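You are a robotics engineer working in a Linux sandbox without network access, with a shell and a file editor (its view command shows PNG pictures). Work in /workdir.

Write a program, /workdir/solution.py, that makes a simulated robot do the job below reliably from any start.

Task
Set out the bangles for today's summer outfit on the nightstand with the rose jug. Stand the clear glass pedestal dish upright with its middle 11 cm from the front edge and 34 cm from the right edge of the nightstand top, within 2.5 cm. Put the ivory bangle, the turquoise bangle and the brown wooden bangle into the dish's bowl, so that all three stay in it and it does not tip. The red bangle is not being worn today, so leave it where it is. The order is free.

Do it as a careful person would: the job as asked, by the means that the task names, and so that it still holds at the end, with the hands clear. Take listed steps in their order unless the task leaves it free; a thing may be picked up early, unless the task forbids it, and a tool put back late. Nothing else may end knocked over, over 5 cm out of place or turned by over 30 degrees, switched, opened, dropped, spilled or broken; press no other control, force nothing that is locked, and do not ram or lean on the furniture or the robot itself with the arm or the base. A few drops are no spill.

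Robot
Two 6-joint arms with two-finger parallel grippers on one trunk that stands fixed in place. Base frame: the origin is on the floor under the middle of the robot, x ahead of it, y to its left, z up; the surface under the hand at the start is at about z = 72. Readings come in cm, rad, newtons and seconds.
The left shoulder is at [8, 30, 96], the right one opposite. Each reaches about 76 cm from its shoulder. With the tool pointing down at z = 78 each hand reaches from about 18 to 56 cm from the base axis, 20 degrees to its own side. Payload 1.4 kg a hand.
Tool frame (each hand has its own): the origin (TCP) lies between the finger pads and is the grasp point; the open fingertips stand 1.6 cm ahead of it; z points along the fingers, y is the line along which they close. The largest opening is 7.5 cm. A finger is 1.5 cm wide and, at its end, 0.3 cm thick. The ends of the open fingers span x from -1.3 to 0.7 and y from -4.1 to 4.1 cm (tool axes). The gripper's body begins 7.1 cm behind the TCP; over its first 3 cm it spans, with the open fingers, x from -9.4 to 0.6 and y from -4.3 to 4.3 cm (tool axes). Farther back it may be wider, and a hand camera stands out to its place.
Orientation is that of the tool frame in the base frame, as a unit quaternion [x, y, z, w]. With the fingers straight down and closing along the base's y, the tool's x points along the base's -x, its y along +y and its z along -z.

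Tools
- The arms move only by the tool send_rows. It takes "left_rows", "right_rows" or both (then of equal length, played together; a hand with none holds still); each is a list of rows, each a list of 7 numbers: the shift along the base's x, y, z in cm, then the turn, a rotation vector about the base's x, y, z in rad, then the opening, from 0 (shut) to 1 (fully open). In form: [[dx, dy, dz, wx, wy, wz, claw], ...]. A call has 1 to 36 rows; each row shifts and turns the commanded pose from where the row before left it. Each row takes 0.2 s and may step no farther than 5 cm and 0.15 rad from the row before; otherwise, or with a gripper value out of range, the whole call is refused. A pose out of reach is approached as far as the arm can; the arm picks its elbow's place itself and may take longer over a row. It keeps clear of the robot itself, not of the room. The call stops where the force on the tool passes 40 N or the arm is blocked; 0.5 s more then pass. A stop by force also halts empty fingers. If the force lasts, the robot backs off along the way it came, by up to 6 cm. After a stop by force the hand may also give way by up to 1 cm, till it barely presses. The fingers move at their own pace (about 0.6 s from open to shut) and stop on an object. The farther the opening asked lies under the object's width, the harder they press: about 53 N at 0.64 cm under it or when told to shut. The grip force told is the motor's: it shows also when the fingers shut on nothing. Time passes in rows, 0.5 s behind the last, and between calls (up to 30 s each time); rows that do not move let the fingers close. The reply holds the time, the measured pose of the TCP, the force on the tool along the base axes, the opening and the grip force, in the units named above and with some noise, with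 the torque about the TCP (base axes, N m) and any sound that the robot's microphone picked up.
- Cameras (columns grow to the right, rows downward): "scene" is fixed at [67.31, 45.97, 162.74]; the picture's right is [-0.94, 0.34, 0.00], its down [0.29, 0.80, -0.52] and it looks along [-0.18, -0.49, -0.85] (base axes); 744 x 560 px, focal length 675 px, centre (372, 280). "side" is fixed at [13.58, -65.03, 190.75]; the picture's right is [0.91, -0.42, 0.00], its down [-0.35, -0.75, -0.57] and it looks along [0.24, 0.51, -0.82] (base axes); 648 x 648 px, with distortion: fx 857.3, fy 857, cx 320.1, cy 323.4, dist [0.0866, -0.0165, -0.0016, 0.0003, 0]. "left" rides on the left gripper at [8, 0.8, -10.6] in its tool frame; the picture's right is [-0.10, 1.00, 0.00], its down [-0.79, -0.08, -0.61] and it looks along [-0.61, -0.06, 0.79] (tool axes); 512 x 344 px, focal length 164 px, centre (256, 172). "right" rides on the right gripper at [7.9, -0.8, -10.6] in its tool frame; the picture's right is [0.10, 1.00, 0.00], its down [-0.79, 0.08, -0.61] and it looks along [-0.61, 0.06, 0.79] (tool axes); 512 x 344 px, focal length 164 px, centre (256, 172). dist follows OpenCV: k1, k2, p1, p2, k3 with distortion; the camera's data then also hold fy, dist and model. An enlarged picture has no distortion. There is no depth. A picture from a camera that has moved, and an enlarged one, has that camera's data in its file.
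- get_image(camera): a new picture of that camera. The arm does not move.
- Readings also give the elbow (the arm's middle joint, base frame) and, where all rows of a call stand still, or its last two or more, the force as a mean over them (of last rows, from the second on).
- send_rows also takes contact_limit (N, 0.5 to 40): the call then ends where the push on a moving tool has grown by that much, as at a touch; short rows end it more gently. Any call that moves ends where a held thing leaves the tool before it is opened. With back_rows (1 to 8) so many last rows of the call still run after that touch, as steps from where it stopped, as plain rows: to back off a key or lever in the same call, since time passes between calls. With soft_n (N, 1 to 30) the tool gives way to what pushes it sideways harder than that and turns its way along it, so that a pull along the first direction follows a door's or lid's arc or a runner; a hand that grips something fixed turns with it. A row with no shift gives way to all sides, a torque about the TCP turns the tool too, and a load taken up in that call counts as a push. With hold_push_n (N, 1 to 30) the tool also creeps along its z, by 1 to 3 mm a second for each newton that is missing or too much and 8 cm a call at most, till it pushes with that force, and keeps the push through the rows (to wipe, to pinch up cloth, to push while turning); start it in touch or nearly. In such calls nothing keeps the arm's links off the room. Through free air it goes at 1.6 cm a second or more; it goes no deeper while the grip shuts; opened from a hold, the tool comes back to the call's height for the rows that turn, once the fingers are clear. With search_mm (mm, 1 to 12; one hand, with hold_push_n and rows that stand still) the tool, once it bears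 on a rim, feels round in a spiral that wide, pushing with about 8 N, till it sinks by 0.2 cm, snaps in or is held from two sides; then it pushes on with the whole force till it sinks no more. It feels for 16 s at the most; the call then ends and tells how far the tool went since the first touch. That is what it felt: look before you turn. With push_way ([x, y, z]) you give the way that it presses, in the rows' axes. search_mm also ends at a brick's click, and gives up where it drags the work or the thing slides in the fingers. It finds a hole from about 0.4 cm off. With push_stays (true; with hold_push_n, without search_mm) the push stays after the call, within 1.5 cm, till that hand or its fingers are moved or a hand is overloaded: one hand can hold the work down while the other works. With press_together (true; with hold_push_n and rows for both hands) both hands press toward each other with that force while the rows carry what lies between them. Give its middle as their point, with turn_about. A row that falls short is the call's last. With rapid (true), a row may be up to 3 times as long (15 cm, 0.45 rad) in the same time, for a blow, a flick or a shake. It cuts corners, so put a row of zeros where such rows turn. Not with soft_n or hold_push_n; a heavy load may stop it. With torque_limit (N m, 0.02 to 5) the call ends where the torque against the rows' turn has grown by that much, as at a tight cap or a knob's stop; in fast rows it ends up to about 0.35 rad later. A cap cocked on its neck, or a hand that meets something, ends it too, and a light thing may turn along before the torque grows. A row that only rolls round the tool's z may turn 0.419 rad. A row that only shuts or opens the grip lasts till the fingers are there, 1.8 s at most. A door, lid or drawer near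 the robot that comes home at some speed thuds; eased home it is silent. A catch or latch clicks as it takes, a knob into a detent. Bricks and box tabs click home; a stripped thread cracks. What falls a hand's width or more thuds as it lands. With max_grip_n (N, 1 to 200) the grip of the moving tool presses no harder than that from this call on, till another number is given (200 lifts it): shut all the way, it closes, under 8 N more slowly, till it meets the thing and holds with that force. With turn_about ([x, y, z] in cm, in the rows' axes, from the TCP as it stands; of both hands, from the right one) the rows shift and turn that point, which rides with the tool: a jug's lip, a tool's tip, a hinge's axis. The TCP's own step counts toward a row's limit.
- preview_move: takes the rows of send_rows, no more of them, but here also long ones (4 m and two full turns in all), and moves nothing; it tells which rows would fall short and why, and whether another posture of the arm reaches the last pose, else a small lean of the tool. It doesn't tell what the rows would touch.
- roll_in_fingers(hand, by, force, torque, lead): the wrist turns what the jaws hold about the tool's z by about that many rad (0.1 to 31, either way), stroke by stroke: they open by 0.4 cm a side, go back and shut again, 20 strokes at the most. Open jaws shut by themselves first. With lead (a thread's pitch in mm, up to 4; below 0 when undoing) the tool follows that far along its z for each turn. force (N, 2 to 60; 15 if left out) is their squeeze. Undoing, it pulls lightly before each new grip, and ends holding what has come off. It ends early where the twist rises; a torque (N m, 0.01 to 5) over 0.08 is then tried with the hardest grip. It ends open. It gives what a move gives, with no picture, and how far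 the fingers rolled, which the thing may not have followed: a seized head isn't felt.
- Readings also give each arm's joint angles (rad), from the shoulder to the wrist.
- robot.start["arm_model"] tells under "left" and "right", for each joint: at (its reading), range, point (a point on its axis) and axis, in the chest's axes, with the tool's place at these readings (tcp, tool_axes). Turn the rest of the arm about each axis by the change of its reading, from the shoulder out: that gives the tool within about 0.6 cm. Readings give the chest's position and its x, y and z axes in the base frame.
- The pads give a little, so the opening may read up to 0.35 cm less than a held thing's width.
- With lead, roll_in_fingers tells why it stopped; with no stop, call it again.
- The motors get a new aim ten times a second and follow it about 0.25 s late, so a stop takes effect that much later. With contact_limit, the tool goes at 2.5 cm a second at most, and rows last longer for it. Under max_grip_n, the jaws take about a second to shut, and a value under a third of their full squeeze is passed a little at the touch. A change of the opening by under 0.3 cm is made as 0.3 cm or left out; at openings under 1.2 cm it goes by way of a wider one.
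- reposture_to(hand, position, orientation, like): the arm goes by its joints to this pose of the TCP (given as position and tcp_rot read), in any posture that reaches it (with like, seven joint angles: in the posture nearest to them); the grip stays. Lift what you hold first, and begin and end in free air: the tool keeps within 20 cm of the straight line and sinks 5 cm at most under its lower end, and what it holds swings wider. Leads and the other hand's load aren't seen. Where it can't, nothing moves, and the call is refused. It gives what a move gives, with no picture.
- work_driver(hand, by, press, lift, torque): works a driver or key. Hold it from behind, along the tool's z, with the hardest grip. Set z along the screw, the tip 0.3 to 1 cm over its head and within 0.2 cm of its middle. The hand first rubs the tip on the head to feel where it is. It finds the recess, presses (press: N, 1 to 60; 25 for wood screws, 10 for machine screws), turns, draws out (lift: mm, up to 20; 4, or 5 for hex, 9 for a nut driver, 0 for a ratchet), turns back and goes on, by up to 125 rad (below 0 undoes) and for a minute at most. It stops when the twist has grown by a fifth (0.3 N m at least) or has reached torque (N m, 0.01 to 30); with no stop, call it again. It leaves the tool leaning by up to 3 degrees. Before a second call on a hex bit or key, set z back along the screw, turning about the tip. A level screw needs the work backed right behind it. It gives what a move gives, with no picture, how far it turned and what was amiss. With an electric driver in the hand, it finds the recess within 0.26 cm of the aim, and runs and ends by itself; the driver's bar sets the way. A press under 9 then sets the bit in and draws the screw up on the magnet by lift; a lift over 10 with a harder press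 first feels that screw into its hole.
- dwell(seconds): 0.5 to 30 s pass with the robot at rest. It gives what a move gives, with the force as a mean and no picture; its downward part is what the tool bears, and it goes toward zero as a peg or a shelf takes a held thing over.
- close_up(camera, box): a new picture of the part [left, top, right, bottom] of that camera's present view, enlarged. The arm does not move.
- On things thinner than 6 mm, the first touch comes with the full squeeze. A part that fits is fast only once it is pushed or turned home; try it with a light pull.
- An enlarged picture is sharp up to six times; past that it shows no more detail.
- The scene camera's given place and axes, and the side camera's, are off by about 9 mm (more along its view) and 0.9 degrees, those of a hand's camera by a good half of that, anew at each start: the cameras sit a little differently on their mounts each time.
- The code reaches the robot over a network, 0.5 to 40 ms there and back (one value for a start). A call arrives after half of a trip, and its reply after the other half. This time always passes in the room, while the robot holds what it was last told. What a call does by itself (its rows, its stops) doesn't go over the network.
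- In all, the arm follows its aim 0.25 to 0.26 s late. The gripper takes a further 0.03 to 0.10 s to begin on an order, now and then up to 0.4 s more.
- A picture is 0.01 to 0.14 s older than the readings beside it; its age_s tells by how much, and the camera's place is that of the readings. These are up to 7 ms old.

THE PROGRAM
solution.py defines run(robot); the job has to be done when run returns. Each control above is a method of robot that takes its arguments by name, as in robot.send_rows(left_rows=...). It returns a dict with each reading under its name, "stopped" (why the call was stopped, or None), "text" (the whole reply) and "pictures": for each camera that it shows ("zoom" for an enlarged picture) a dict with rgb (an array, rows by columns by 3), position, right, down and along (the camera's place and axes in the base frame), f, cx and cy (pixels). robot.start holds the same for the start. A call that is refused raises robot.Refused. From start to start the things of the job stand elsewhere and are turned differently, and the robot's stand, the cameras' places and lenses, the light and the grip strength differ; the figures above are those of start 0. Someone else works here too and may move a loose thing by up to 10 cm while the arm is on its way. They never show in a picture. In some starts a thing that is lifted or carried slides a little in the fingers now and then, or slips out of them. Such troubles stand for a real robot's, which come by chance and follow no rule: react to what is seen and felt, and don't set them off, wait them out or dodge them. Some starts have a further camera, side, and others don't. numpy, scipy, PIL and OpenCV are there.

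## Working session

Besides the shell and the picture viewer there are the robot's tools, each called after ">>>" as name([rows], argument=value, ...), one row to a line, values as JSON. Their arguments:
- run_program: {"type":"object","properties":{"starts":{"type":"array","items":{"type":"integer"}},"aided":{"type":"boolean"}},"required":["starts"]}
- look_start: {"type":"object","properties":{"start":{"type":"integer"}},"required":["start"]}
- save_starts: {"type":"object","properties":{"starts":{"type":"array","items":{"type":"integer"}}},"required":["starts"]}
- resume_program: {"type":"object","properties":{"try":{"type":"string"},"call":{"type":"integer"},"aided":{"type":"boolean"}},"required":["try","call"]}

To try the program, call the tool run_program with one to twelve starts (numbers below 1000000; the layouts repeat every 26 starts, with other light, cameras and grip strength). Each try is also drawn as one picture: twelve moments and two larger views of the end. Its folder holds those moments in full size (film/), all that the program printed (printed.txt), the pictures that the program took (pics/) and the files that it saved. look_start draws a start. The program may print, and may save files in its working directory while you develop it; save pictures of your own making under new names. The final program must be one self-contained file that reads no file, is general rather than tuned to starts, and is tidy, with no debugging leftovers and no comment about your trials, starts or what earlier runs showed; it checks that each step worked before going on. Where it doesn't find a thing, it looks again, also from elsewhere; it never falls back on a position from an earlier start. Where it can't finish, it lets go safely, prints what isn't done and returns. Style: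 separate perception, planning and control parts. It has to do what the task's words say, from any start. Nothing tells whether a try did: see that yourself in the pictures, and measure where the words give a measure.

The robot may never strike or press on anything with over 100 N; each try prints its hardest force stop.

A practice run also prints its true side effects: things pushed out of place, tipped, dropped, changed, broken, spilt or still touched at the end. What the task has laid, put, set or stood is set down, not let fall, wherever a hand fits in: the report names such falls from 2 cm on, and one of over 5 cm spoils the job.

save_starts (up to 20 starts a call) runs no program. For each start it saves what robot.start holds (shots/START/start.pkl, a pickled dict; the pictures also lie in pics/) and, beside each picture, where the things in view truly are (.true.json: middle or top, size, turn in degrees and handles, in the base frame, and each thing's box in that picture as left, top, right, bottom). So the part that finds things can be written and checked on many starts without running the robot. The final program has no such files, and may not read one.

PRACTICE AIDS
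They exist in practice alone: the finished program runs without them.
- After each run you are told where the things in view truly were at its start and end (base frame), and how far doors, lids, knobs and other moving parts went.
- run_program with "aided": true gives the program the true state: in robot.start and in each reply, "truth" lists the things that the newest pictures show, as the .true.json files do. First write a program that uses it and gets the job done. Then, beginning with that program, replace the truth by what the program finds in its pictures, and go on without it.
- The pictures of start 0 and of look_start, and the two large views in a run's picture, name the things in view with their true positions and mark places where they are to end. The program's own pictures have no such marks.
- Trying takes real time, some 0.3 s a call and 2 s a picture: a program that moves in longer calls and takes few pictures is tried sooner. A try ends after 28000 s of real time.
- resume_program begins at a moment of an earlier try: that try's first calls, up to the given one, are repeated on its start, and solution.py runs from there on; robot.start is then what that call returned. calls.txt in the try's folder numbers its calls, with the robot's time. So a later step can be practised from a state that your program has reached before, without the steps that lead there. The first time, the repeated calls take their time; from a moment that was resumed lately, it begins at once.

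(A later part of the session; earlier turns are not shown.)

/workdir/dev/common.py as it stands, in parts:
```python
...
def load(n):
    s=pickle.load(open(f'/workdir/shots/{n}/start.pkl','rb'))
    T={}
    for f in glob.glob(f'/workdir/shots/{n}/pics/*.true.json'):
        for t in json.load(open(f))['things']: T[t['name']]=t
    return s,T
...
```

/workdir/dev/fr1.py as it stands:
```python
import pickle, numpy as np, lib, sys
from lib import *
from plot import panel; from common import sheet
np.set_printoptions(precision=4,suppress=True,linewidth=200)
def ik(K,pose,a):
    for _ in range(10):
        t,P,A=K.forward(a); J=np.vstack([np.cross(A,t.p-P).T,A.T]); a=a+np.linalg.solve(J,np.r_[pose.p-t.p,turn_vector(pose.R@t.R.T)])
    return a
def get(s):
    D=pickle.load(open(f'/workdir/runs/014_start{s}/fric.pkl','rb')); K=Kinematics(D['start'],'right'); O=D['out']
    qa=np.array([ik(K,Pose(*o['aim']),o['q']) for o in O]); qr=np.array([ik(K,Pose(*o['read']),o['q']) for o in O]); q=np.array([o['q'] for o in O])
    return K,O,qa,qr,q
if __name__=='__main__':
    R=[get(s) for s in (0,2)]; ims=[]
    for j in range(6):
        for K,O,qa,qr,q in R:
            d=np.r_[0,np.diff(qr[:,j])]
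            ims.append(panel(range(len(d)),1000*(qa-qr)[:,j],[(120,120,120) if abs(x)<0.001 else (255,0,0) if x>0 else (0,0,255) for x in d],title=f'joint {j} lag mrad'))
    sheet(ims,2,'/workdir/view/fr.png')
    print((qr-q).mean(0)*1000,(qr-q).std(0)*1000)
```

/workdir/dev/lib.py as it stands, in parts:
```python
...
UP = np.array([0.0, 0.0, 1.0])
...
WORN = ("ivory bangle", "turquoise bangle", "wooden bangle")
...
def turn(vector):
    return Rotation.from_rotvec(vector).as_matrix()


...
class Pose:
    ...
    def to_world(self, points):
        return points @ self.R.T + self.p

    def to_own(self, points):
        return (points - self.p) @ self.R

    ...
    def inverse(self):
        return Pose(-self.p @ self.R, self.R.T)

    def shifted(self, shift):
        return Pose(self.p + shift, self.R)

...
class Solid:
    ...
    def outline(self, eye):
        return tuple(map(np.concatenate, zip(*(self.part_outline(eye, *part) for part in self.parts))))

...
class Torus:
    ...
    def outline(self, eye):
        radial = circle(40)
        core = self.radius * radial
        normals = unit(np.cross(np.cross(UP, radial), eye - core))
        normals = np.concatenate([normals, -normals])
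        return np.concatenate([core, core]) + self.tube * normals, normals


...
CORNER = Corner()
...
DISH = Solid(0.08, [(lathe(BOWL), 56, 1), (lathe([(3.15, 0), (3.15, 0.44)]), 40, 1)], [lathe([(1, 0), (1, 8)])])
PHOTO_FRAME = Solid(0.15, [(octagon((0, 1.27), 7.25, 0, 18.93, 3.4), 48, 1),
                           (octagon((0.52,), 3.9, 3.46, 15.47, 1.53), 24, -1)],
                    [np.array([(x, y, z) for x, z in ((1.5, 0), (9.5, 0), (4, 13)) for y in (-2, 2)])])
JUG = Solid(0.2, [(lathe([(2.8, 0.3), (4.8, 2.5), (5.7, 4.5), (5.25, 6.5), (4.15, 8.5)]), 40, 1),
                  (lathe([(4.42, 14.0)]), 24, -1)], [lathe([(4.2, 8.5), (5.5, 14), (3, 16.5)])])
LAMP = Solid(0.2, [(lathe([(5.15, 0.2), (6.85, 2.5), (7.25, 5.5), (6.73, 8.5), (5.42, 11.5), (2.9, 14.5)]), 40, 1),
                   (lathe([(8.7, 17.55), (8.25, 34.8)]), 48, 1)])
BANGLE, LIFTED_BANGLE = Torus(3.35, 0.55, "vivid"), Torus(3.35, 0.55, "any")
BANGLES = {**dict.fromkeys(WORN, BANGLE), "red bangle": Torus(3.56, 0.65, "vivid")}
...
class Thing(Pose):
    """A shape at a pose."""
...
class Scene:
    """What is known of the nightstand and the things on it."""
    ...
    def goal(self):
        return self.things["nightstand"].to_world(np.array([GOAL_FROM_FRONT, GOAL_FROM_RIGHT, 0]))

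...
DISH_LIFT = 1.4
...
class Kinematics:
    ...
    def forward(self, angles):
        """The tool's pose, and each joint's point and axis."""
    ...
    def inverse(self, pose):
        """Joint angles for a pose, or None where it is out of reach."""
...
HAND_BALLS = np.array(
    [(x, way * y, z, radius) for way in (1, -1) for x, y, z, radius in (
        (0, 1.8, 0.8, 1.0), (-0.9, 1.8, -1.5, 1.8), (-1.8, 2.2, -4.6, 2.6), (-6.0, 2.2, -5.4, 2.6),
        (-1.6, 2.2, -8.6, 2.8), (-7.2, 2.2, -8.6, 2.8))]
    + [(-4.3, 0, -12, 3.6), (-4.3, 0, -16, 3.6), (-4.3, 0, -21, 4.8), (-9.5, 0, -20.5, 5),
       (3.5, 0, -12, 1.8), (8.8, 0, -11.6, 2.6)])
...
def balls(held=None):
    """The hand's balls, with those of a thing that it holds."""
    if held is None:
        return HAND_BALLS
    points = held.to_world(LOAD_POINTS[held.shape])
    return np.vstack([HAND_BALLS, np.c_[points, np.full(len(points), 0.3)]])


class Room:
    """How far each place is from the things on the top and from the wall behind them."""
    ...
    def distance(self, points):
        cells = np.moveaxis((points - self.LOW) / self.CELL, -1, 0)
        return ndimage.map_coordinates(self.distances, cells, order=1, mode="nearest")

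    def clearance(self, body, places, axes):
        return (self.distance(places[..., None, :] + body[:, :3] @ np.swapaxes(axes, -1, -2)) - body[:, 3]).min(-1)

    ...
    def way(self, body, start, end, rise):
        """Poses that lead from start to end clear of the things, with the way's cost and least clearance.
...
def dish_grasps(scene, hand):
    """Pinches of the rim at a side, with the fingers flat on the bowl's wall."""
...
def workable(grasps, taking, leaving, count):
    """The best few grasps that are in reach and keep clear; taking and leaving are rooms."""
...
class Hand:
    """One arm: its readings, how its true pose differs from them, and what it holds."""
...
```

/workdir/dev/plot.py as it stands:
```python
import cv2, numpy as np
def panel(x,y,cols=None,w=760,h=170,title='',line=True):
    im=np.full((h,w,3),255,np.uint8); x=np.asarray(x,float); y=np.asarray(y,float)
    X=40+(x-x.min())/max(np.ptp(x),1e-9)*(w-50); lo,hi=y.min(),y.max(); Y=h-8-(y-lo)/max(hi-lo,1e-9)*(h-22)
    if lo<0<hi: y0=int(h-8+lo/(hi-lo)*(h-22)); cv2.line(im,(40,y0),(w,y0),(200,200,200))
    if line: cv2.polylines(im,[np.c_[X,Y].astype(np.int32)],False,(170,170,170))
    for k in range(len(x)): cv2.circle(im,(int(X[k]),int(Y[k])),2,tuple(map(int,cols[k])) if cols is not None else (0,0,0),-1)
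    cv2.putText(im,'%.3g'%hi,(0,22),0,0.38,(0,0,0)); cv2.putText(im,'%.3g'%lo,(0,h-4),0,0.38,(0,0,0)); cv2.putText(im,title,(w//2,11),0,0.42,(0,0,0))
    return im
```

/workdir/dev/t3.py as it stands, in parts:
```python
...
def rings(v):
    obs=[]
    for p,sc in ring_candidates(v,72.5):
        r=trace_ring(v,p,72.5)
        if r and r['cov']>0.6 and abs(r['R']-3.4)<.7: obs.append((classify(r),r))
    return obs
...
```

View /workdir/view/fr.png

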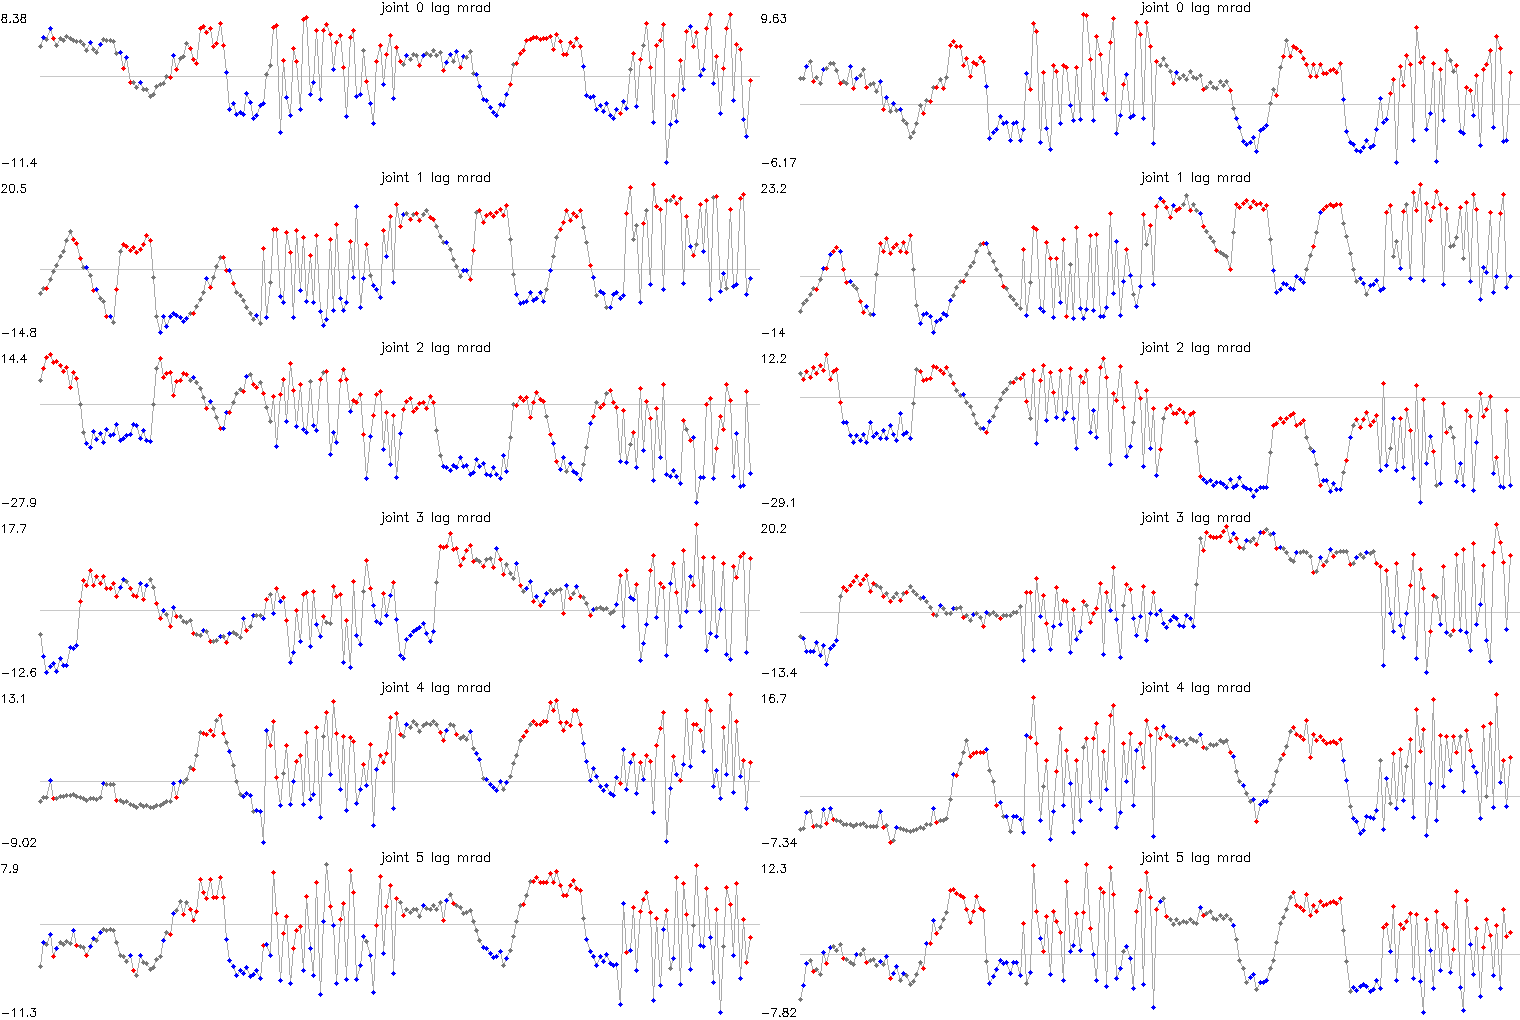

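```bash
cd /workdir/dev; cat > fr2.py <<'E'
from fr1 import *
for s in range(4):
    K,O,qa,qr,q=get(s); lag=qa-q; d=np.r_[np.zeros((1,6)),np.diff(q,axis=0)]
    for name,sl in (('slow1',slice(1,67)),('rand1',slice(67,107)),('slow2',slice(108,174)),('rand2',slice(174,214))):
        row=[]
        for j in range(6):
            p=lag[sl,j][d[sl,j]>0.0015]; m=lag[sl,j][d[sl,j]<-0.0015]
            row.append('%5.1f±%4.1f(%.1f)'%(500*(np.median(p)+np.median(m)),500*(np.median(p)-np.median(m)),1000*np.r_[p-np.median(p),m-np.median(m)].std()) if len(p) and len(m) else ' '*15)
        print(s,name,' '.join(row))
K,O,qa,qr,q=get(0); print(O[80]['text']); print(np.array([np.array(o['read'][0])-K.forward(o['q'])[0].p for o in O]).std(0), O[80]['read'][0], O[80]['q'])
E
python fr2.py
```

```text
0 slow1   0.3± 3.5(3.5)  -4.0± 8.2(3.1)   0.4± 8.7(2.7)  -2.6± 7.1(3.3)   3.0± 4.9(3.0)  -0.5± 4.8(1.7)
0 rand1   0.3± 3.7(2.3)  -0.4± 8.1(4.7)  -1.0± 6.0(4.4)  -0.8± 3.8(3.5)   1.4± 4.2(3.0)  -1.9± 4.0(2.9)
0 slow2   0.2± 3.6(2.3)   2.3± 9.7(2.9)  -7.8± 9.6(1.8)   2.6± 8.6(2.4)   4.2± 4.5(3.0)   0.6± 4.3(2.1)
0 rand2  -0.2± 4.2(3.2)   5.0±10.5(2.4)  -9.6± 9.4(3.7)   1.8± 6.2(4.0)   3.4± 4.2(3.5)  -2.2± 3.7(2.6)
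1 slow1  -0.3± 2.9(3.2)  -2.9± 8.0(2.4)  -0.2± 7.9(2.7)  -1.5± 5.0(3.8)  -0.4± 6.0(1.4)   1.1± 4.8(3.5)
1 rand1   1.0± 2.7(3.1)  -0.2± 7.2(5.9)   0.5± 7.5(5.3)  -2.8± 3.9(3.8)   1.1± 4.6(2.9)   1.4± 4.8(3.7)
1 slow2   1.0± 2.2(2.0)   5.5± 8.6(3.5)  -8.6± 8.1(3.6)   0.9± 7.1(4.1)   4.1± 4.6(3.0)   3.2± 3.9(1.7)
1 rand2   0.0± 2.2(3.6)   7.4± 8.1(3.2) -11.0± 8.0(6.7)   0.8± 5.1(4.4)   4.0± 3.4(4.0)   0.9± 4.5(3.2)
2 slow1   0.8± 3.4(2.8)  -0.8± 8.4(4.0)  -2.0± 8.6(2.4)  -1.0± 7.0(3.4)   1.5± 5.9(0.8)   2.2± 5.0(1.2)
2 rand1   2.1± 4.1(2.3)   1.7± 9.6(4.7)  -2.9± 8.5(4.5)  -0.4± 4.3(3.4)   3.2± 6.1(3.0)   2.1± 4.3(2.9)
2 slow2   0.2± 4.2(1.5)   8.1± 9.8(2.1) -15.0± 9.3(2.1)   8.1± 9.0(4.2)   3.6± 5.9(3.8)   1.8± 5.3(2.8)
2 rand2   1.1± 3.5(1.9)   7.9± 9.0(2.6) -12.5± 8.9(4.5)   3.1± 8.4(4.1)   4.6± 4.1(3.5)   0.5± 4.1(2.1)
3 slow1   2.1± 3.1(2.2)  -1.9± 6.8(2.5)  -1.2± 7.6(2.3)  -1.8± 5.6(3.3)   2.6± 6.9(4.0)   0.8± 4.7(2.3)
3 rand1   2.2± 4.1(2.7)   1.5± 7.7(4.3)  -1.5± 6.2(4.4)  -1.9± 4.1(3.4)   2.9± 5.1(3.2)   1.8± 4.3(3.0)
3 slow2   2.6± 3.4(1.5)   4.4± 9.5(3.8)  -8.6± 9.3(3.8)  -1.8± 8.4(1.7)   8.0± 6.2(2.8)   1.3± 5.3(1.2)
3 rand2  -0.6± 3.0(2.6)   6.0± 7.9(3.5) -11.1± 9.7(6.5)   1.9± 7.4(4.5)   4.0± 4.8(4.1)   0.4± 3.7(2.8)
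clock: 63.7
left_position: [39.82, 30.43, 88.59]
left_tcp_rot: [0.0, 1.0, 0.006, 0.003]
left_wrist_force: [0.7, 0.8, -0.6]
left_ft_torque: [-0.01, 0.01, 0.01]
left_finger_gap: 7.51
left_grip_force: 0.1
left_joint angles: [-0.005, 0.466, 0.0, 1.625, 1.045, 1.583, -0.005]
left_elbow: [19.79, 30.09, 119.6]
right_position: [35.8, -26.41, 95.63]
right_tcp_rot: [-0.15, 0.979, 0.003, 0.14]
right_wrist_force: [3.9, -1.2, -0.5]
right_ft_torque: [0.07, 0.02, 0.05]
right_finger_gap: 3.81
right_grip_force: 0.1
right_joint angles: [0.138, 0.017, 0.0, 1.892, 0.953, 1.56, -0.166]
right_elbow: [8.4, -29.69, 122.39]
right joints allow a turn about the tool's z of: [2.269, -1.92]
chest position: [0.01, 0.02, 96.0]
chest axes: [[1.0, 0.0, 0.0], [0.0, 1.0, 0.0], [0.0, 0.0, 1.0]]
[0.0228 0.026  0.0319] [ 35.8  -26.41  95.63] [ 0.138  0.017  1.892  0.953  1.56  -0.166]
```

```bash
cd /workdir/dev; cat > fr3.py <<'E'
from fr1 import *
R=[get(s) for s in range(4)]
def ev(b,fb,show=False):
    E=[]
    for K,O,qa,qr,q in R:
        s=np.zeros(6); e=[]
        for k in range(1,len(O)):
            c=qa[k]-qa[k-1]; g=qr[k]-qr[k-1]; s2=np.clip(s+c,-b,b); r=g-(c-(s2-s))
            t,P,A=K.forward(qr[k]); e.append(np.cross(A,t.p-P).T@r)
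            s=np.clip(s+c-g,-b,b) if fb==1 else s2 if fb==0 else np.where(abs(g)>0.004,b*np.sign(g),np.clip(s+c-g,-b,b))
        E.append(e)
    E=np.array(E)
    return [np.sqrt((E[:,sl]**2).mean((0,1))).round(2) for sl in (slice(1,65),slice(67,105),slice(108,172),slice(174,213))]
b=np.array([3.7,9,8.5,7,5,4.5])/1000
print('none',ev(0*b,0))
for f in (0.8,1,1.2,1.4):
  for fb in (0,1,2): print(f,fb,ev(f*b,fb))
E
python fr3.py
```

```text
none [array([0.07, 0.05, 0.09]), array([0.26, 0.18, 0.31]), array([0.07, 0.05, 0.11]), array([0.28, 0.19, 0.47])]
0.8 0 [array([0.05, 0.05, 0.06]), array([0.12, 0.08, 0.13]), array([0.06, 0.05, 0.08]), array([0.12, 0.1 , 0.18])]
0.8 1 [array([0.08, 0.06, 0.08]), array([0.13, 0.09, 0.13]), array([0.08, 0.06, 0.1 ]), array([0.13, 0.1 , 0.2 ])]
0.8 2 [array([0.05, 0.05, 0.06]), array([0.12, 0.08, 0.15]), array([0.06, 0.04, 0.08]), array([0.13, 0.1 , 0.19])]
1 0 [array([0.05, 0.05, 0.05]), array([0.13, 0.08, 0.13]), array([0.06, 0.05, 0.07]), array([0.11, 0.1 , 0.16])]
1 1 [array([0.08, 0.05, 0.09]), array([0.12, 0.08, 0.12]), array([0.07, 0.06, 0.09]), array([0.11, 0.1 , 0.16])]
1 2 [array([0.05, 0.05, 0.06]), array([0.13, 0.08, 0.14]), array([0.05, 0.05, 0.08]), array([0.12, 0.1 , 0.17])]
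1.2 0 [array([0.05, 0.05, 0.06]), array([0.16, 0.1 , 0.15]), array([0.05, 0.05, 0.07]), array([0.12, 0.11, 0.16])]
1.2 1 [array([0.07, 0.05, 0.09]), array([0.12, 0.08, 0.12]), array([0.07, 0.06, 0.09]), array([0.11, 0.1 , 0.15])]
1.2 2 [array([0.05, 0.05, 0.06]), array([0.17, 0.1 , 0.16]), array([0.06, 0.05, 0.08]), array([0.13, 0.12, 0.19])]
1.4 0 [array([0.06, 0.05, 0.06]), array([0.2 , 0.12, 0.18]), array([0.06, 0.05, 0.08]), array([0.15, 0.13, 0.2 ])]
1.4 1 [array([0.08, 0.06, 0.09]), array([0.14, 0.09, 0.14]), array([0.07, 0.06, 0.11]), array([0.12, 0.11, 0.16])]
1.4 2 [array([0.06, 0.05, 0.06]), array([0.21, 0.12, 0.19]), array([0.06, 0.05, 0.09]), array([0.16, 0.14, 0.22])]
```

```bash
cd /workdir/dev; cat k0.py | head -40; grep -n "PLAN dish" /workdir/runs/01[123]*/log.txt | awk -F/ '{print $4,$5}' | sort | uniq | awk '{print $1,$6,$7,$8,$9,$10}' | uniq; head -30 /workdir/runs/013_start19/log.txt | cut -c1-220
```

```text
import numpy as np
from scipy.spatial.transform import Rotation as Rot
def rotv(v): return Rot.from_rotvec(v).as_matrix()
def logr(R): return Rot.from_matrix(R).as_rotvec()
def tool_axes(az,pitch,roll=0.):
    z=np.array([np.sin(pitch)*np.cos(az),np.sin(pitch)*np.sin(az),-np.cos(pitch)]); y=np.array([-np.sin(az),np.cos(az),0.])
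    return np.stack([np.cross(y,z),y,z],1)@rotv([0,0,roll])
class Kin:
    def __init__(s,start,hand):
        m=start['arm_model'][hand]; C=np.array(start['chest axes']).T; o=np.array(start['chest position'])
        s.live=[i for i,r in enumerate(m['range']) if r[1]>r[0]]
        s.q0=np.array(m['at'])[s.live]; s.range=np.array(m['range'])[s.live]
        s.pt=np.array(m['point'])[s.live]@C.T+o; s.ax=np.array(m['axis'])[s.live]@C.T
        s.ax/=np.linalg.norm(s.ax,axis=1,keepdims=True)
        s.p=C@m['tcp']+o; s.R=Rot.from_matrix(C@np.array(m['tool_axes']).T).as_matrix()
    def fk(s,q):
        R=np.eye(3); t=np.zeros(3); P=[];A=[]
        for a,p,Ri in zip(s.ax,s.pt,rotv(s.ax*(q-s.q0)[:,None])):
            P.append(R@p+t); A.append(R@a); t=t+R@(p-Ri@p); R=R@Ri
        return R@s.p+t,R@s.R,np.array(P),np.array(A)
    def ik(s,p,R,q=None,margin=0.05):
        q=(s.q0 if q is None else q).copy()
        for i in range(60):
            pp,RR,P,A=s.fk(q); e=np.r_[p-pp,20*logr(R@RR.T)]
            if np.linalg.norm(e)<0.005: return q
            J=np.vstack([np.cross(A,pp-P).T,20*A.T])
            d=np.linalg.solve(J.T@J+1.0*np.eye(6),J.T@e)
            q=np.clip(q+d*min(1,0.4/abs(d).max()),s.range[:,0]+margin,s.range[:,1]-margin)
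        return None
class Arm:
    def __init__(s,robot,hand):
        s.robot=robot; s.hand=hand; s.kin=Kin(robot.start,hand); s.read(robot.start); s.cp=s.p.copy(); s.cR=s.R.copy(); s.open=7.5
    def read(s,r):
        h=s.hand; s.r=r; s.p=np.array(r[h+'_position']); s.R=Rot.from_quat(r[h+'_tcp_rot']).as_matrix(); s.gap=r[h+'_finger_gap']; s.q=np.array(r[h+'_joint angles'])[s.kin.live]; s.F=np.array(r[h+'_wrist_force'])
    def step(s,d,w=np.zeros(3),speed=2.5,turn=0.12,**k):
        n=max(1,int(np.ceil(max(np.linalg.norm(d)/speed,np.linalg.norm(w)/turn))))
        row=[*(np.array(d)/n),*(np.array(w)/n),s.open/7.5]; row=[float(x) for x in row]
        for i in range(0,n,36):
            s.read(s.robot.send_rows(**{s.hand+'_rows':[row]*min(36,n-i)},**k))
            if s.r['stopped']: print('STOP',s.r['stopped']); break
011_start0 ('right', np.float64(0.6), np.float64(0.85), np.float64(1.0)) 7.5
012_start1 right 0.6 0.6 1.0 3.4
012_start2 right 0.6 0.6 1.0 3.9
012_start3 right 0.6 0.85 1.0 8.3
012_start3 right 0.8 0.6 1.0 4.1
012_start6 right 0.6 0.6 1.0 3.3
012_start8 right 0.6 0.85 1.0 8.1
013_start15 right 0.6 0.6 1.0 3.5
013_start15 right 0.6 0.6 -1.0 3.4
013_start17 right 0.6 0.85 1.0 7.3
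013_start19 right 0.6 0.85 1.0 8.2
013_start19 right 0.6 0.85 1.0 8.1
013_start19 right 0.6 0.85 1.0 8.0
013_start19 right 0.6 0.85 1.0 8.1
013_start19 right 0.6 0.85 1.0 7.9
013_start19 right 0.6 0.85 1.0 8.0
013_start19 right 0.6 0.85 1.0 8.1
013_start19 right 0.6 0.85 1.0 8.0
013_start19 right 0.6 0.85 1.0 8.1
013_start19 right 0.6 0.85 1.0 8.0
013_start19 right 0.6 0.85 1.0 8.1
013_start19 right 0.6 0.85 1.0 7.9
013_start21 right 0.6 0.6 1.0 3.3
013_start21 right 0.6 0.35 1.0 7.2
013_start23 right 0.6 0.85 1.0 8.7
013_start23 right 0.8 0.6 1.0 4.9
013_start4 right 0.6 0.6 1.0 3.9
013_start5 right 0.6 0.6 1.0 3.3
013_start5 left 1.0 0.6 -1.0 0.8
013_start7 right 0.6 0.6 1.0 3.3
013_start7 right 0.6 0.85 1.0 4.4
[8 6s] mount [-0.21  0.07  0.13] 0.78
[17 14s] mount [ 1.25 -0.08 -1.42] 0.7
[25 18s] update 9 views; woode[45.6 17.3]0.84 turqu[43.   7.3]0.89 red b[ 42.8 -28.1]0.90 ivory[ 41.9 -15.4]0.94 night[ 36.7 -37.4]0.76 photo[57.9  3.5]0.78 jug[ 65.3 -25.7]0.57 lamp[63.7 20.8]0.59 dish[68.8 -6.7]0.51 bo
[25 18s]   way [ 65.2 -10.2  85.6] [array([ 61.7, -15.1,  85.6]), array([ 52.3, -17.3,  85.6]), array([45. , -7.6, 85.4])] cost 99 clear 1.5
[25 18s]   way [ 65.8 -10.6  85.3] [array([ 62.3, -15.4,  85.3]), array([ 52.9, -17.6,  85.3]), array([45.6, -7.9, 85.2])] cost 98 clear 1.5
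[25 18s]   way [ 66.  -10.8  85.6] [array([ 59.3, -16.8,  85.6]), array([ 52.7, -16.7,  85.6]), array([45.9, -8.1, 85.4])] cost 132 clear 1.0
[25 18s]   way [ 66.6 -11.1  85.3] [array([ 60. , -17. ,  85.3]), array([ 52.5, -17. ,  85.2]), array([46.5, -8.2, 85.2])] cost 131 clear 1.0
[25 18s]   way [65.1 -9.9 85.3] [array([ 63.6, -14.7,  85.3]), array([ 52.6, -16.7,  85.2]), array([44.7, -7.3, 85.2])] cost 81 clear 1.6
[25 18s]   way [ 67.5 -11.4  85.3] [array([ 55.9, -18.7,  85.3]), array([ 48.4, -10.5,  85.3]), array([47.5, -8.3, 85.2])] cost 230 clear 0.6
[25 18s] PLAN dish right 0.6 0.85 1.0 8.1
[28 42s]   way [ 35.6 -22.4 101.1] [array([ 42.7, -17.7,  97.3]), array([ 49.8, -13.1,  93.4]), array([56.9, -8.4, 89.5])] cost 30 clear 3.7
[33 48s]   locate tool [56.4  -8.36 90.2 ] err [-0.07  0.52  1.87] [ 4.1 -6.5 -1.6] gap 3.6
[34 48s] track dish False [68.82 -6.65 71.97] 0.29 cam [-0.53 -0.06  0.71] [ 1.2 -0.3  0.4] TRUE [68.0, -6.5, 78.4] 0
[34 48s] Trouble: the dish is not where it was
[36 51s]   way [51.4 -7.6 93.4] [array([ 45.9, -12.8,  95.6]), array([ 40.5, -17.9,  97.8]), array([ 35., -23., 100.])] cost 25 clear 9.0
[39 56s]   way [ 32.2  34.8 100.3] [array([ 33.2,  30.9, 100.2]), array([ 34.1,  26.9, 100.1]), array([ 35.,  23., 100.])] cost 13 clear 15.0
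[47 60s] update 4 views; woode[45.7 17.3]0.78 turqu[43.   7.4]0.90 red b[ 42.8 -28.1]0.88 ivory[ 41.9 -15.4]0.93 night[ 36.7 -37.4]0.60 photo[57.9  3.5]0.69 jug[ 65.3 -25.7]0.55 lamp[63.7 20.8]0.58 dish[68.8 -6.7]0.42 bo
[47 60s]   way [ 65.2 -10.2  85.6] [array([ 61.8, -15.1,  85.6]), array([ 52.3, -17.3,  85.6]), array([45. , -7.6, 85.4])] cost 99 clear 1.5
[47 60s]   way [ 65.8 -10.6  85.3] [array([ 62.3, -15.4,  85.3]), array([ 52.9, -17.6,  85.3]), array([45.6, -7.9, 85.2])] cost 98 clear 1.5
[47 60s]   way [ 66.  -10.8  85.6] [array([ 59.3, -16.8,  85.6]), array([ 52.7, -16.7,  85.6]), array([45.9, -8.1, 85.4])] cost 132 clear 1.0
[47 60s]   way [ 66.6 -11.1  85.3] [array([ 59.9, -17. ,  85.2]), array([ 52.4, -16.6,  85.3]), array([46.5, -8.2, 85.2])] cost 132 clear 1.0
[47 60s]   way [65.1 -9.9 85.3] [array([ 63.7, -14.7,  85.3]), array([ 52.6, -16.7,  85.2]), array([44.7, -7.3, 85.2])] cost 81 clear 1.6
[47 60s]   way [ 67.6 -11.4  85.3] [array([ 55.9, -18.7,  85.3]), array([ 48.4, -10.5,  85.3]), array([47.5, -8.3, 85.2])] cost 230 clear 0.6
[47 60s] PLAN dish right 0.6 0.85 1.0 8.1
[50 65s]   way [ 35.3 -22.8  99.5] [array([ 42.5, -18. ,  96.2]), array([ 49.7, -13.2,  92.9]), array([56.9, -8.4, 89.5])] cost 30 clear 3.7
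[54 70s]   locate tool [56.4  -8.54 90.17] err [-0.05  0.51  1.85] [ 4.  -6.6 -1.7] gap 3.6
[55 70s] track dish False [68.83 -6.66 71.97] 0.32 cam [-0.53 -0.26  0.72] [ 0.8 -0.3 -0. ] TRUE [68.0, -6.5, 78.4] 0
[55 70s] Trouble: the dish is not where it was
[56 72s]   way [51.8 -7.6 93. ] [array([ 46.2, -12.7,  95.3]), array([ 40.6, -17.9,  97.7]), array([ 35., -23., 100.])] cost 25 clear 8.5
[59 76s]   way [ 32.6  34.8 100.2] [array([ 33.4,  30.9, 100.1]), array([ 34.2,  26.9, 100.1]), array([ 35.,  23., 100.])] cost 13 clear 15.0
```

```bash
cd /workdir/dev; cat > fake.py <<'E'
import lib, numpy as np
from lib import *
from common import load
class R: pass
def hands(n=0):
    r=R(); r.start=load(n)[0]; return Hand(r,'left'),Hand(r,'right')
def scene(tx,ty,rings={}):
    s=Scene(); o=np.array([tx,ty,72.])
    s.things={'nightstand':Thing(CORNER,o+[-9,-37,0]),'photo frame':Thing(PHOTO_FRAME,o+[12.03,4.17,0],turn(-0.052*UP)),'jug':Thing(JUG,o+[19.5,-25,0]),'lamp':Thing(LAMP,o+[17.8,21.4,0]),'dish':Thing(DISH,o+[23,-6,0]),'red bangle':Thing(BANGLES['red bangle'],o+[-3,-27.5,0.65])}
    for k,p in rings.items(): s.things[k]=Thing(BANGLE,[p[0],p[1],72.55])
    return s
def layout(n):
    T=load(n)[1]; c=T['right nightstand top'].get('top') or T['right nightstand top']['centre']
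    return scene(c[0],c[1],{k:T[k]['centre'] for k in WORN if k in T})
E
cat > p1.py <<'E'
from fake import *
import sys
H=hands()
print(sorted({tuple(layout(n).goal[:2]-[2,-3]) for n in range(26)}))
def hidden(room,hand,pose,dish):
    eye=(pose@hand.mount).p; pts=dish.to_world(DISH.outline(dish.to_own(eye))[0])
    L=eye+np.linspace(0,1,40)[:,None,None]*(pts-eye)
    return (room.distance(L).min(0)<0.4).mean()
for tx,ty in ((40,-0.5),(45,-0.5),(45,-5.5),(45,4.5),(50,-0.5)):
    s=scene(tx,ty); room=Room(s,'dish'); print(tx,ty)
    G=[g for h in H for g in dish_grasps(s,h)]
    for g in workable(G,room,room,9):
        held=g.take.inverse()@s.things['dish']
        _,cost,cl=room.way(balls(Thing(DISH,held.p,held.R)),g.take.shifted(DISH_LIFT*UP),g.leave.shifted(DISH_LIFT*UP),0)
        print('  ',g.key[0],np.array(g.key[1:]),'cost %.1f way %.0f cl %.1f total %.1f'%(g.cost,cost,cl,g.cost+.3*cost),'clear',np.array([room.clearance(HAND_BALLS,g.take.p+b*g.out,g.take.R) for b in (0,4,8)]),'hidden',np.array([hidden(room,g.hand,g.take.shifted(b*g.out),s.things['dish']) for b in (0,4,10)]))
E
python p1.py
```

```text
[(np.float64(40.0), np.float64(-5.5)), (np.float64(40.0), np.float64(-0.5)), (np.float64(40.0), np.float64(4.5)), (np.float64(45.0), np.float64(-5.5)), (np.float64(45.0), np.float64(-0.5)), (np.float64(45.0), np.float64(4.5)), (np.float64(50.0), np.float64(-5.5)), (np.float64(50.0), np.float64(4.5))]
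40 -0.5
   right [0.6 0.6 1. ] cost 4.6 way 107 cl 1.2 total 36.5 clear [2.53 4.63 5.27] hidden [0.09 0.12 0.11]
   right [0.8  0.85 1.  ] cost 5.7 way 105 cl 1.2 total 37.3 clear [2.54 4.53 4.95] hidden [0.03 0.07 0.1 ]
   right [0.8 0.6 1. ] cost 6.4 way 144 cl 1.0 total 49.4 clear [1.91 3.39 5.7 ] hidden [0.   0.01 0.04]
   right [0.6  0.85 1.  ] cost 6.4 way 84 cl 1.7 total 31.5 clear [3.   3.2  3.38] hidden [0.31 0.33 0.35]
   right [1.   0.85 1.  ] cost 8.1 way 143 cl 1.0 total 51.0 clear [1.9  3.09 5.21] hidden [0. 0. 0.]
   right [1.  0.6 1. ] cost 8.4 way 208 cl 0.8 total 70.8 clear [1.72 2.45 4.14] hidden [0. 0. 0.]
   right [1.   0.35 1.  ] cost 9.0 way 358 cl 0.2 total 116.3 clear [1.95 2.21 3.38] hidden [0. 0. 0.]
   right [0.6  0.35 1.  ] cost 9.9 way 145 cl 1.0 total 53.5 clear [1.48 3.1  5.43] hidden [0.03 0.03 0.02]
   right [0.8  0.35 1.  ] cost 11.4 way 249 cl 0.6 total 86.0 clear [1.34 2.48 4.58] hidden [0. 0. 0.]
45 -0.5
   right [0.6 0.6 1. ] cost 4.1 way 97 cl 1.5 total 33.2 clear [2.69 4.39 5.07] hidden [0.12 0.15 0.14]
   right [0.8  0.85 1.  ] cost 5.3 way 96 cl 1.6 total 34.0 clear [2.7  4.33 4.74] hidden [0.04 0.09 0.11]
   right [0.8 0.6 1. ] cost 5.9 way 125 cl 1.0 total 43.4 clear [1.98 3.58 6.08] hidden [0.   0.02 0.04]
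   right [1.   0.85 1.  ] cost 7.4 way 128 cl 1.0 total 45.8 clear [1.97 3.3  5.64] hidden [0.   0.   0.02]
   right [0.6  0.85 1.  ] cost 7.5 way 79 cl 1.8 total 31.2 clear [2.79 3.   3.18] hidden [0.3  0.34 0.38]
   right [1.  0.6 1. ] cost 7.8 way 185 cl 0.9 total 63.4 clear [1.7  2.69 4.49] hidden [0. 0. 0.]
   right [0.6  0.35 1.  ] cost 9.3 way 139 cl 1.0 total 50.9 clear [1.56 3.25 5.72] hidden [0.04 0.03 0.02]
   right [1.2  0.85 1.  ] cost 14.4 way 185 cl 0.8 total 69.9 clear [1.65 1.79 3.41] hidden [0. 0. 0.]
   right [1.4  0.85 1.  ] cost 55.0 way 299 cl 0.4 total 144.6 clear [0.39 0.63 1.43] hidden [0. 0. 0.]
45 -5.5
   right [0.6 0.6 1. ] cost 3.1 way 96 cl 1.5 total 31.8 clear [3.22 3.76 4.36] hidden [0.32 0.27 0.22]
   right [0.8 0.6 1. ] cost 4.3 way 123 cl 1.0 total 41.3 clear [2.36 4.14 5.71] hidden [0.06 0.09 0.09]
   right [0.8  0.85 1.  ] cost 4.3 way 96 cl 1.5 total 33.1 clear [3.25 3.62 3.95] hidden [0.16 0.23 0.23]
   right [1.   0.85 1.  ] cost 5.5 way 123 cl 1.0 total 42.4 clear [2.35 3.84 5.48] hidden [0.   0.04 0.07]
   right [1.  0.6 1. ] cost 6.0 way 179 cl 0.9 total 59.6 clear [1.9  3.14 4.9 ] hidden [0.   0.   0.01]
   right [0.6  0.35 1.  ] cost 7.1 way 134 cl 1.0 total 47.4 clear [1.93 3.8  6.18] hidden [0.1  0.08 0.06]
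   right [0.8  0.35 1.  ] cost 9.5 way 199 cl 0.8 total 69.3 clear [1.48 2.92 4.9 ] hidden [0.   0.01 0.01]
   right [1.2  0.85 1.  ] cost 10.7 way 178 cl 0.9 total 64.1 clear [1.88 2.38 4.14] hidden [0. 0. 0.]
   right [1.2 0.6 1. ] cost 10.9 way 265 cl 0.6 total 90.5 clear [1.71 2.13 3.28] hidden [0. 0. 0.]
45 4.5
   right [0.6  0.85 1.  ] cost 5.1 way 79 cl 1.8 total 28.6 clear [3.34 3.6  3.74] hidden [0.17 0.21 0.21]
   right [0.6 0.6 1. ] cost 5.1 way 101 cl 1.3 total 35.5 clear [2.35 4.53 5.47] hidden [0.05 0.08 0.08]
   right [0.8  0.85 1.  ] cost 6.3 way 100 cl 1.3 total 36.3 clear [2.37 4.48 5.36] hidden [0.   0.04 0.06]
   right [1.  0.6 1. ] cost 7.8 way 199 cl 0.8 total 67.6 clear [1.96 2.32 3.86] hidden [0. 0. 0.]
   right [0.8 0.6 1. ] cost 8.1 way 134 cl 1.0 total 48.3 clear [1.65 3.02 5.35] hidden [0. 0. 0.]
   right [1.   0.85 1.  ] cost 10.1 way 133 cl 1.0 total 50.2 clear [1.63 2.68 4.75] hidden [0. 0. 0.]
   right [1.2  0.85 1.  ] cost 19.4 way 200 cl 0.8 total 79.4 clear [1.24 1.45 2.68] hidden [0. 0. 0.]
   left [1.2  0.85 1.  ] cost 24.6 way 65 cl 1.8 total 44.2 clear [1.3  1.45 1.31] hidden [0.8  0.77 0.75]
   right [ 0.6  0.6 -1. ] cost 28.5 way 89 cl 0.9 total 55.3 clear [0.39 3.12 5.71] hidden [0. 0. 0.]
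50 -0.5
   right [0.8  0.85 1.  ] cost 4.8 way 91 cl 1.7 total 32.0 clear [2.89 4.19 4.52] hidden [0.06 0.1  0.12]
   right [1.   0.85 1.  ] cost 6.8 way 122 cl 1.0 total 43.4 clear [2.03 3.58 5.91] hidden [0.   0.   0.04]
   right [0.6  0.85 1.  ] cost 8.5 way 72 cl 1.9 total 30.1 clear [2.73 2.84 2.94] hidden [0.41 0.38 0.35]
   right [1.2  0.85 1.  ] cost 12.7 way 150 cl 1.0 total 57.8 clear [1.65 2.12 3.83] hidden [0. 0. 0.]
```

```bash
cd /workdir/runs; for r in 012* 013*; do echo -n "$r: "; grep -h "track dish" $r/log.txt | sed -E 's/.*track dish (True|False) \[[^]]*\] ([0-9.]+).*/\1\2/' | sed 's/True//;s/False/!/' | tr '\n' ' '; echo; done; for r in 013*; do echo -n "$r: "; grep -h " held " $r/log.txt | awk '{print $4}' | tr '\n' ' '; echo; done
```

```text
012_start1: 0.64 0.64 0.58 0.68 0.71 0.70 0.69 0.78 0.65 0.69 0.65 0.58 0.70 0.69 !0.26 
012_start2: 0.65 0.62 0.59 0.55 0.81 0.76 0.78 0.70 0.79 0.69 0.79 0.68 0.67 0.80 0.61 
012_start3: 0.49 !0.07 0.61 0.62 0.50 0.58 0.67 0.65 0.68 0.63 0.72 0.73 0.62 0.66 0.78 0.76 0.67 
012_start4: 
012_start5: 
012_start6: 0.61 0.58 0.55 0.63 0.74 0.66 0.78 
012_start7: 
012_start8: 0.47 0.46 0.48 0.61 0.70 0.67 0.76 0.74 0.80 0.72 0.74 0.72 0.73 0.73 0.77 
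013_start15: 0.75 0.67 0.64 0.74 0.68 
013_start17: 0.55 0.52 0.47 0.52 0.79 0.74 0.71 0.71 0.80 0.67 0.77 0.68 0.76 0.73 0.68 
013_start19: !0.29 !0.32 0.35 !0.30 0.35 !0.30 0.37 !0.31 0.35 !0.31 0.36 !0.28 0.36 !0.30 0.37 !0.32 0.36 !0.28 !0.34 0.37 !0.29 0.35 !0.31 0.35 !0.28 0.36 !0.29 0.36 !0.32 
013_start21: 0.66 0.42 0.57 0.54 0.40 0.51 0.68 0.68 0.67 0.75 0.67 0.65 0.68 0.65 0.66 0.84 0.66 
013_start23: 0.41 !0.07 0.55 0.55 0.51 0.56 0.71 0.69 0.76 0.49 0.73 0.60 0.59 0.70 0.74 0.73 0.64 
013_start4: 0.76 0.72 0.68 0.53 0.73 0.76 0.75 0.64 0.77 0.72 0.76 0.66 0.81 0.78 0.71 
013_start5: 0.60 0.59 0.55 0.64 0.57 0.56 0.51 0.70 0.73 0.74 0.70 0.70 0.71 0.73 0.66 0.65 0.75 0.64 
013_start7: 0.67 0.59 0.60 0.62 0.60 0.51 0.55 0.70 0.73 0.72 0.78 0.68 0.71 0.68 0.62 0.68 0.79 0.64 
013_start15: 0.64 stopped stopped 
013_start17: 0.40 0.50 0.42 0.44 0.68 0.65 0.50 0.50 0.67 0.60 0.60 0.59 0.65 0.58 0.54 0.57 
013_start19: 
013_start21: 0.45 0.67 0.62 0.71 0.60 0.56 0.57 0.61 0.65 0.61 0.63 0.57 0.60 0.50 0.51 0.54 
013_start23: 0.56 0.45 0.65 0.66 0.65 0.61 0.60 0.56 0.56 0.66 0.59 0.56 0.49 0.59 0.51 0.52 0.54 
013_start4: 0.66 0.65 0.69 0.65 0.63 0.59 0.60 0.63 0.66 0.59 0.57 0.60 0.53 0.53 0.52 0.55 
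013_start5: 0.57 0.62 0.62 0.61 0.64 0.64 0.62 0.62 0.69 0.62 0.61 0.63 0.70 0.62 0.60 0.55 0.59 0.58 0.55 0.56 
013_start7: 0.55 stopped stopped 0.52 0.50 0.49 0.54 0.69 0.64 0.63 0.63 0.68 0.61 0.55 0.55 0.61 0.55 0.53 0.55 
```

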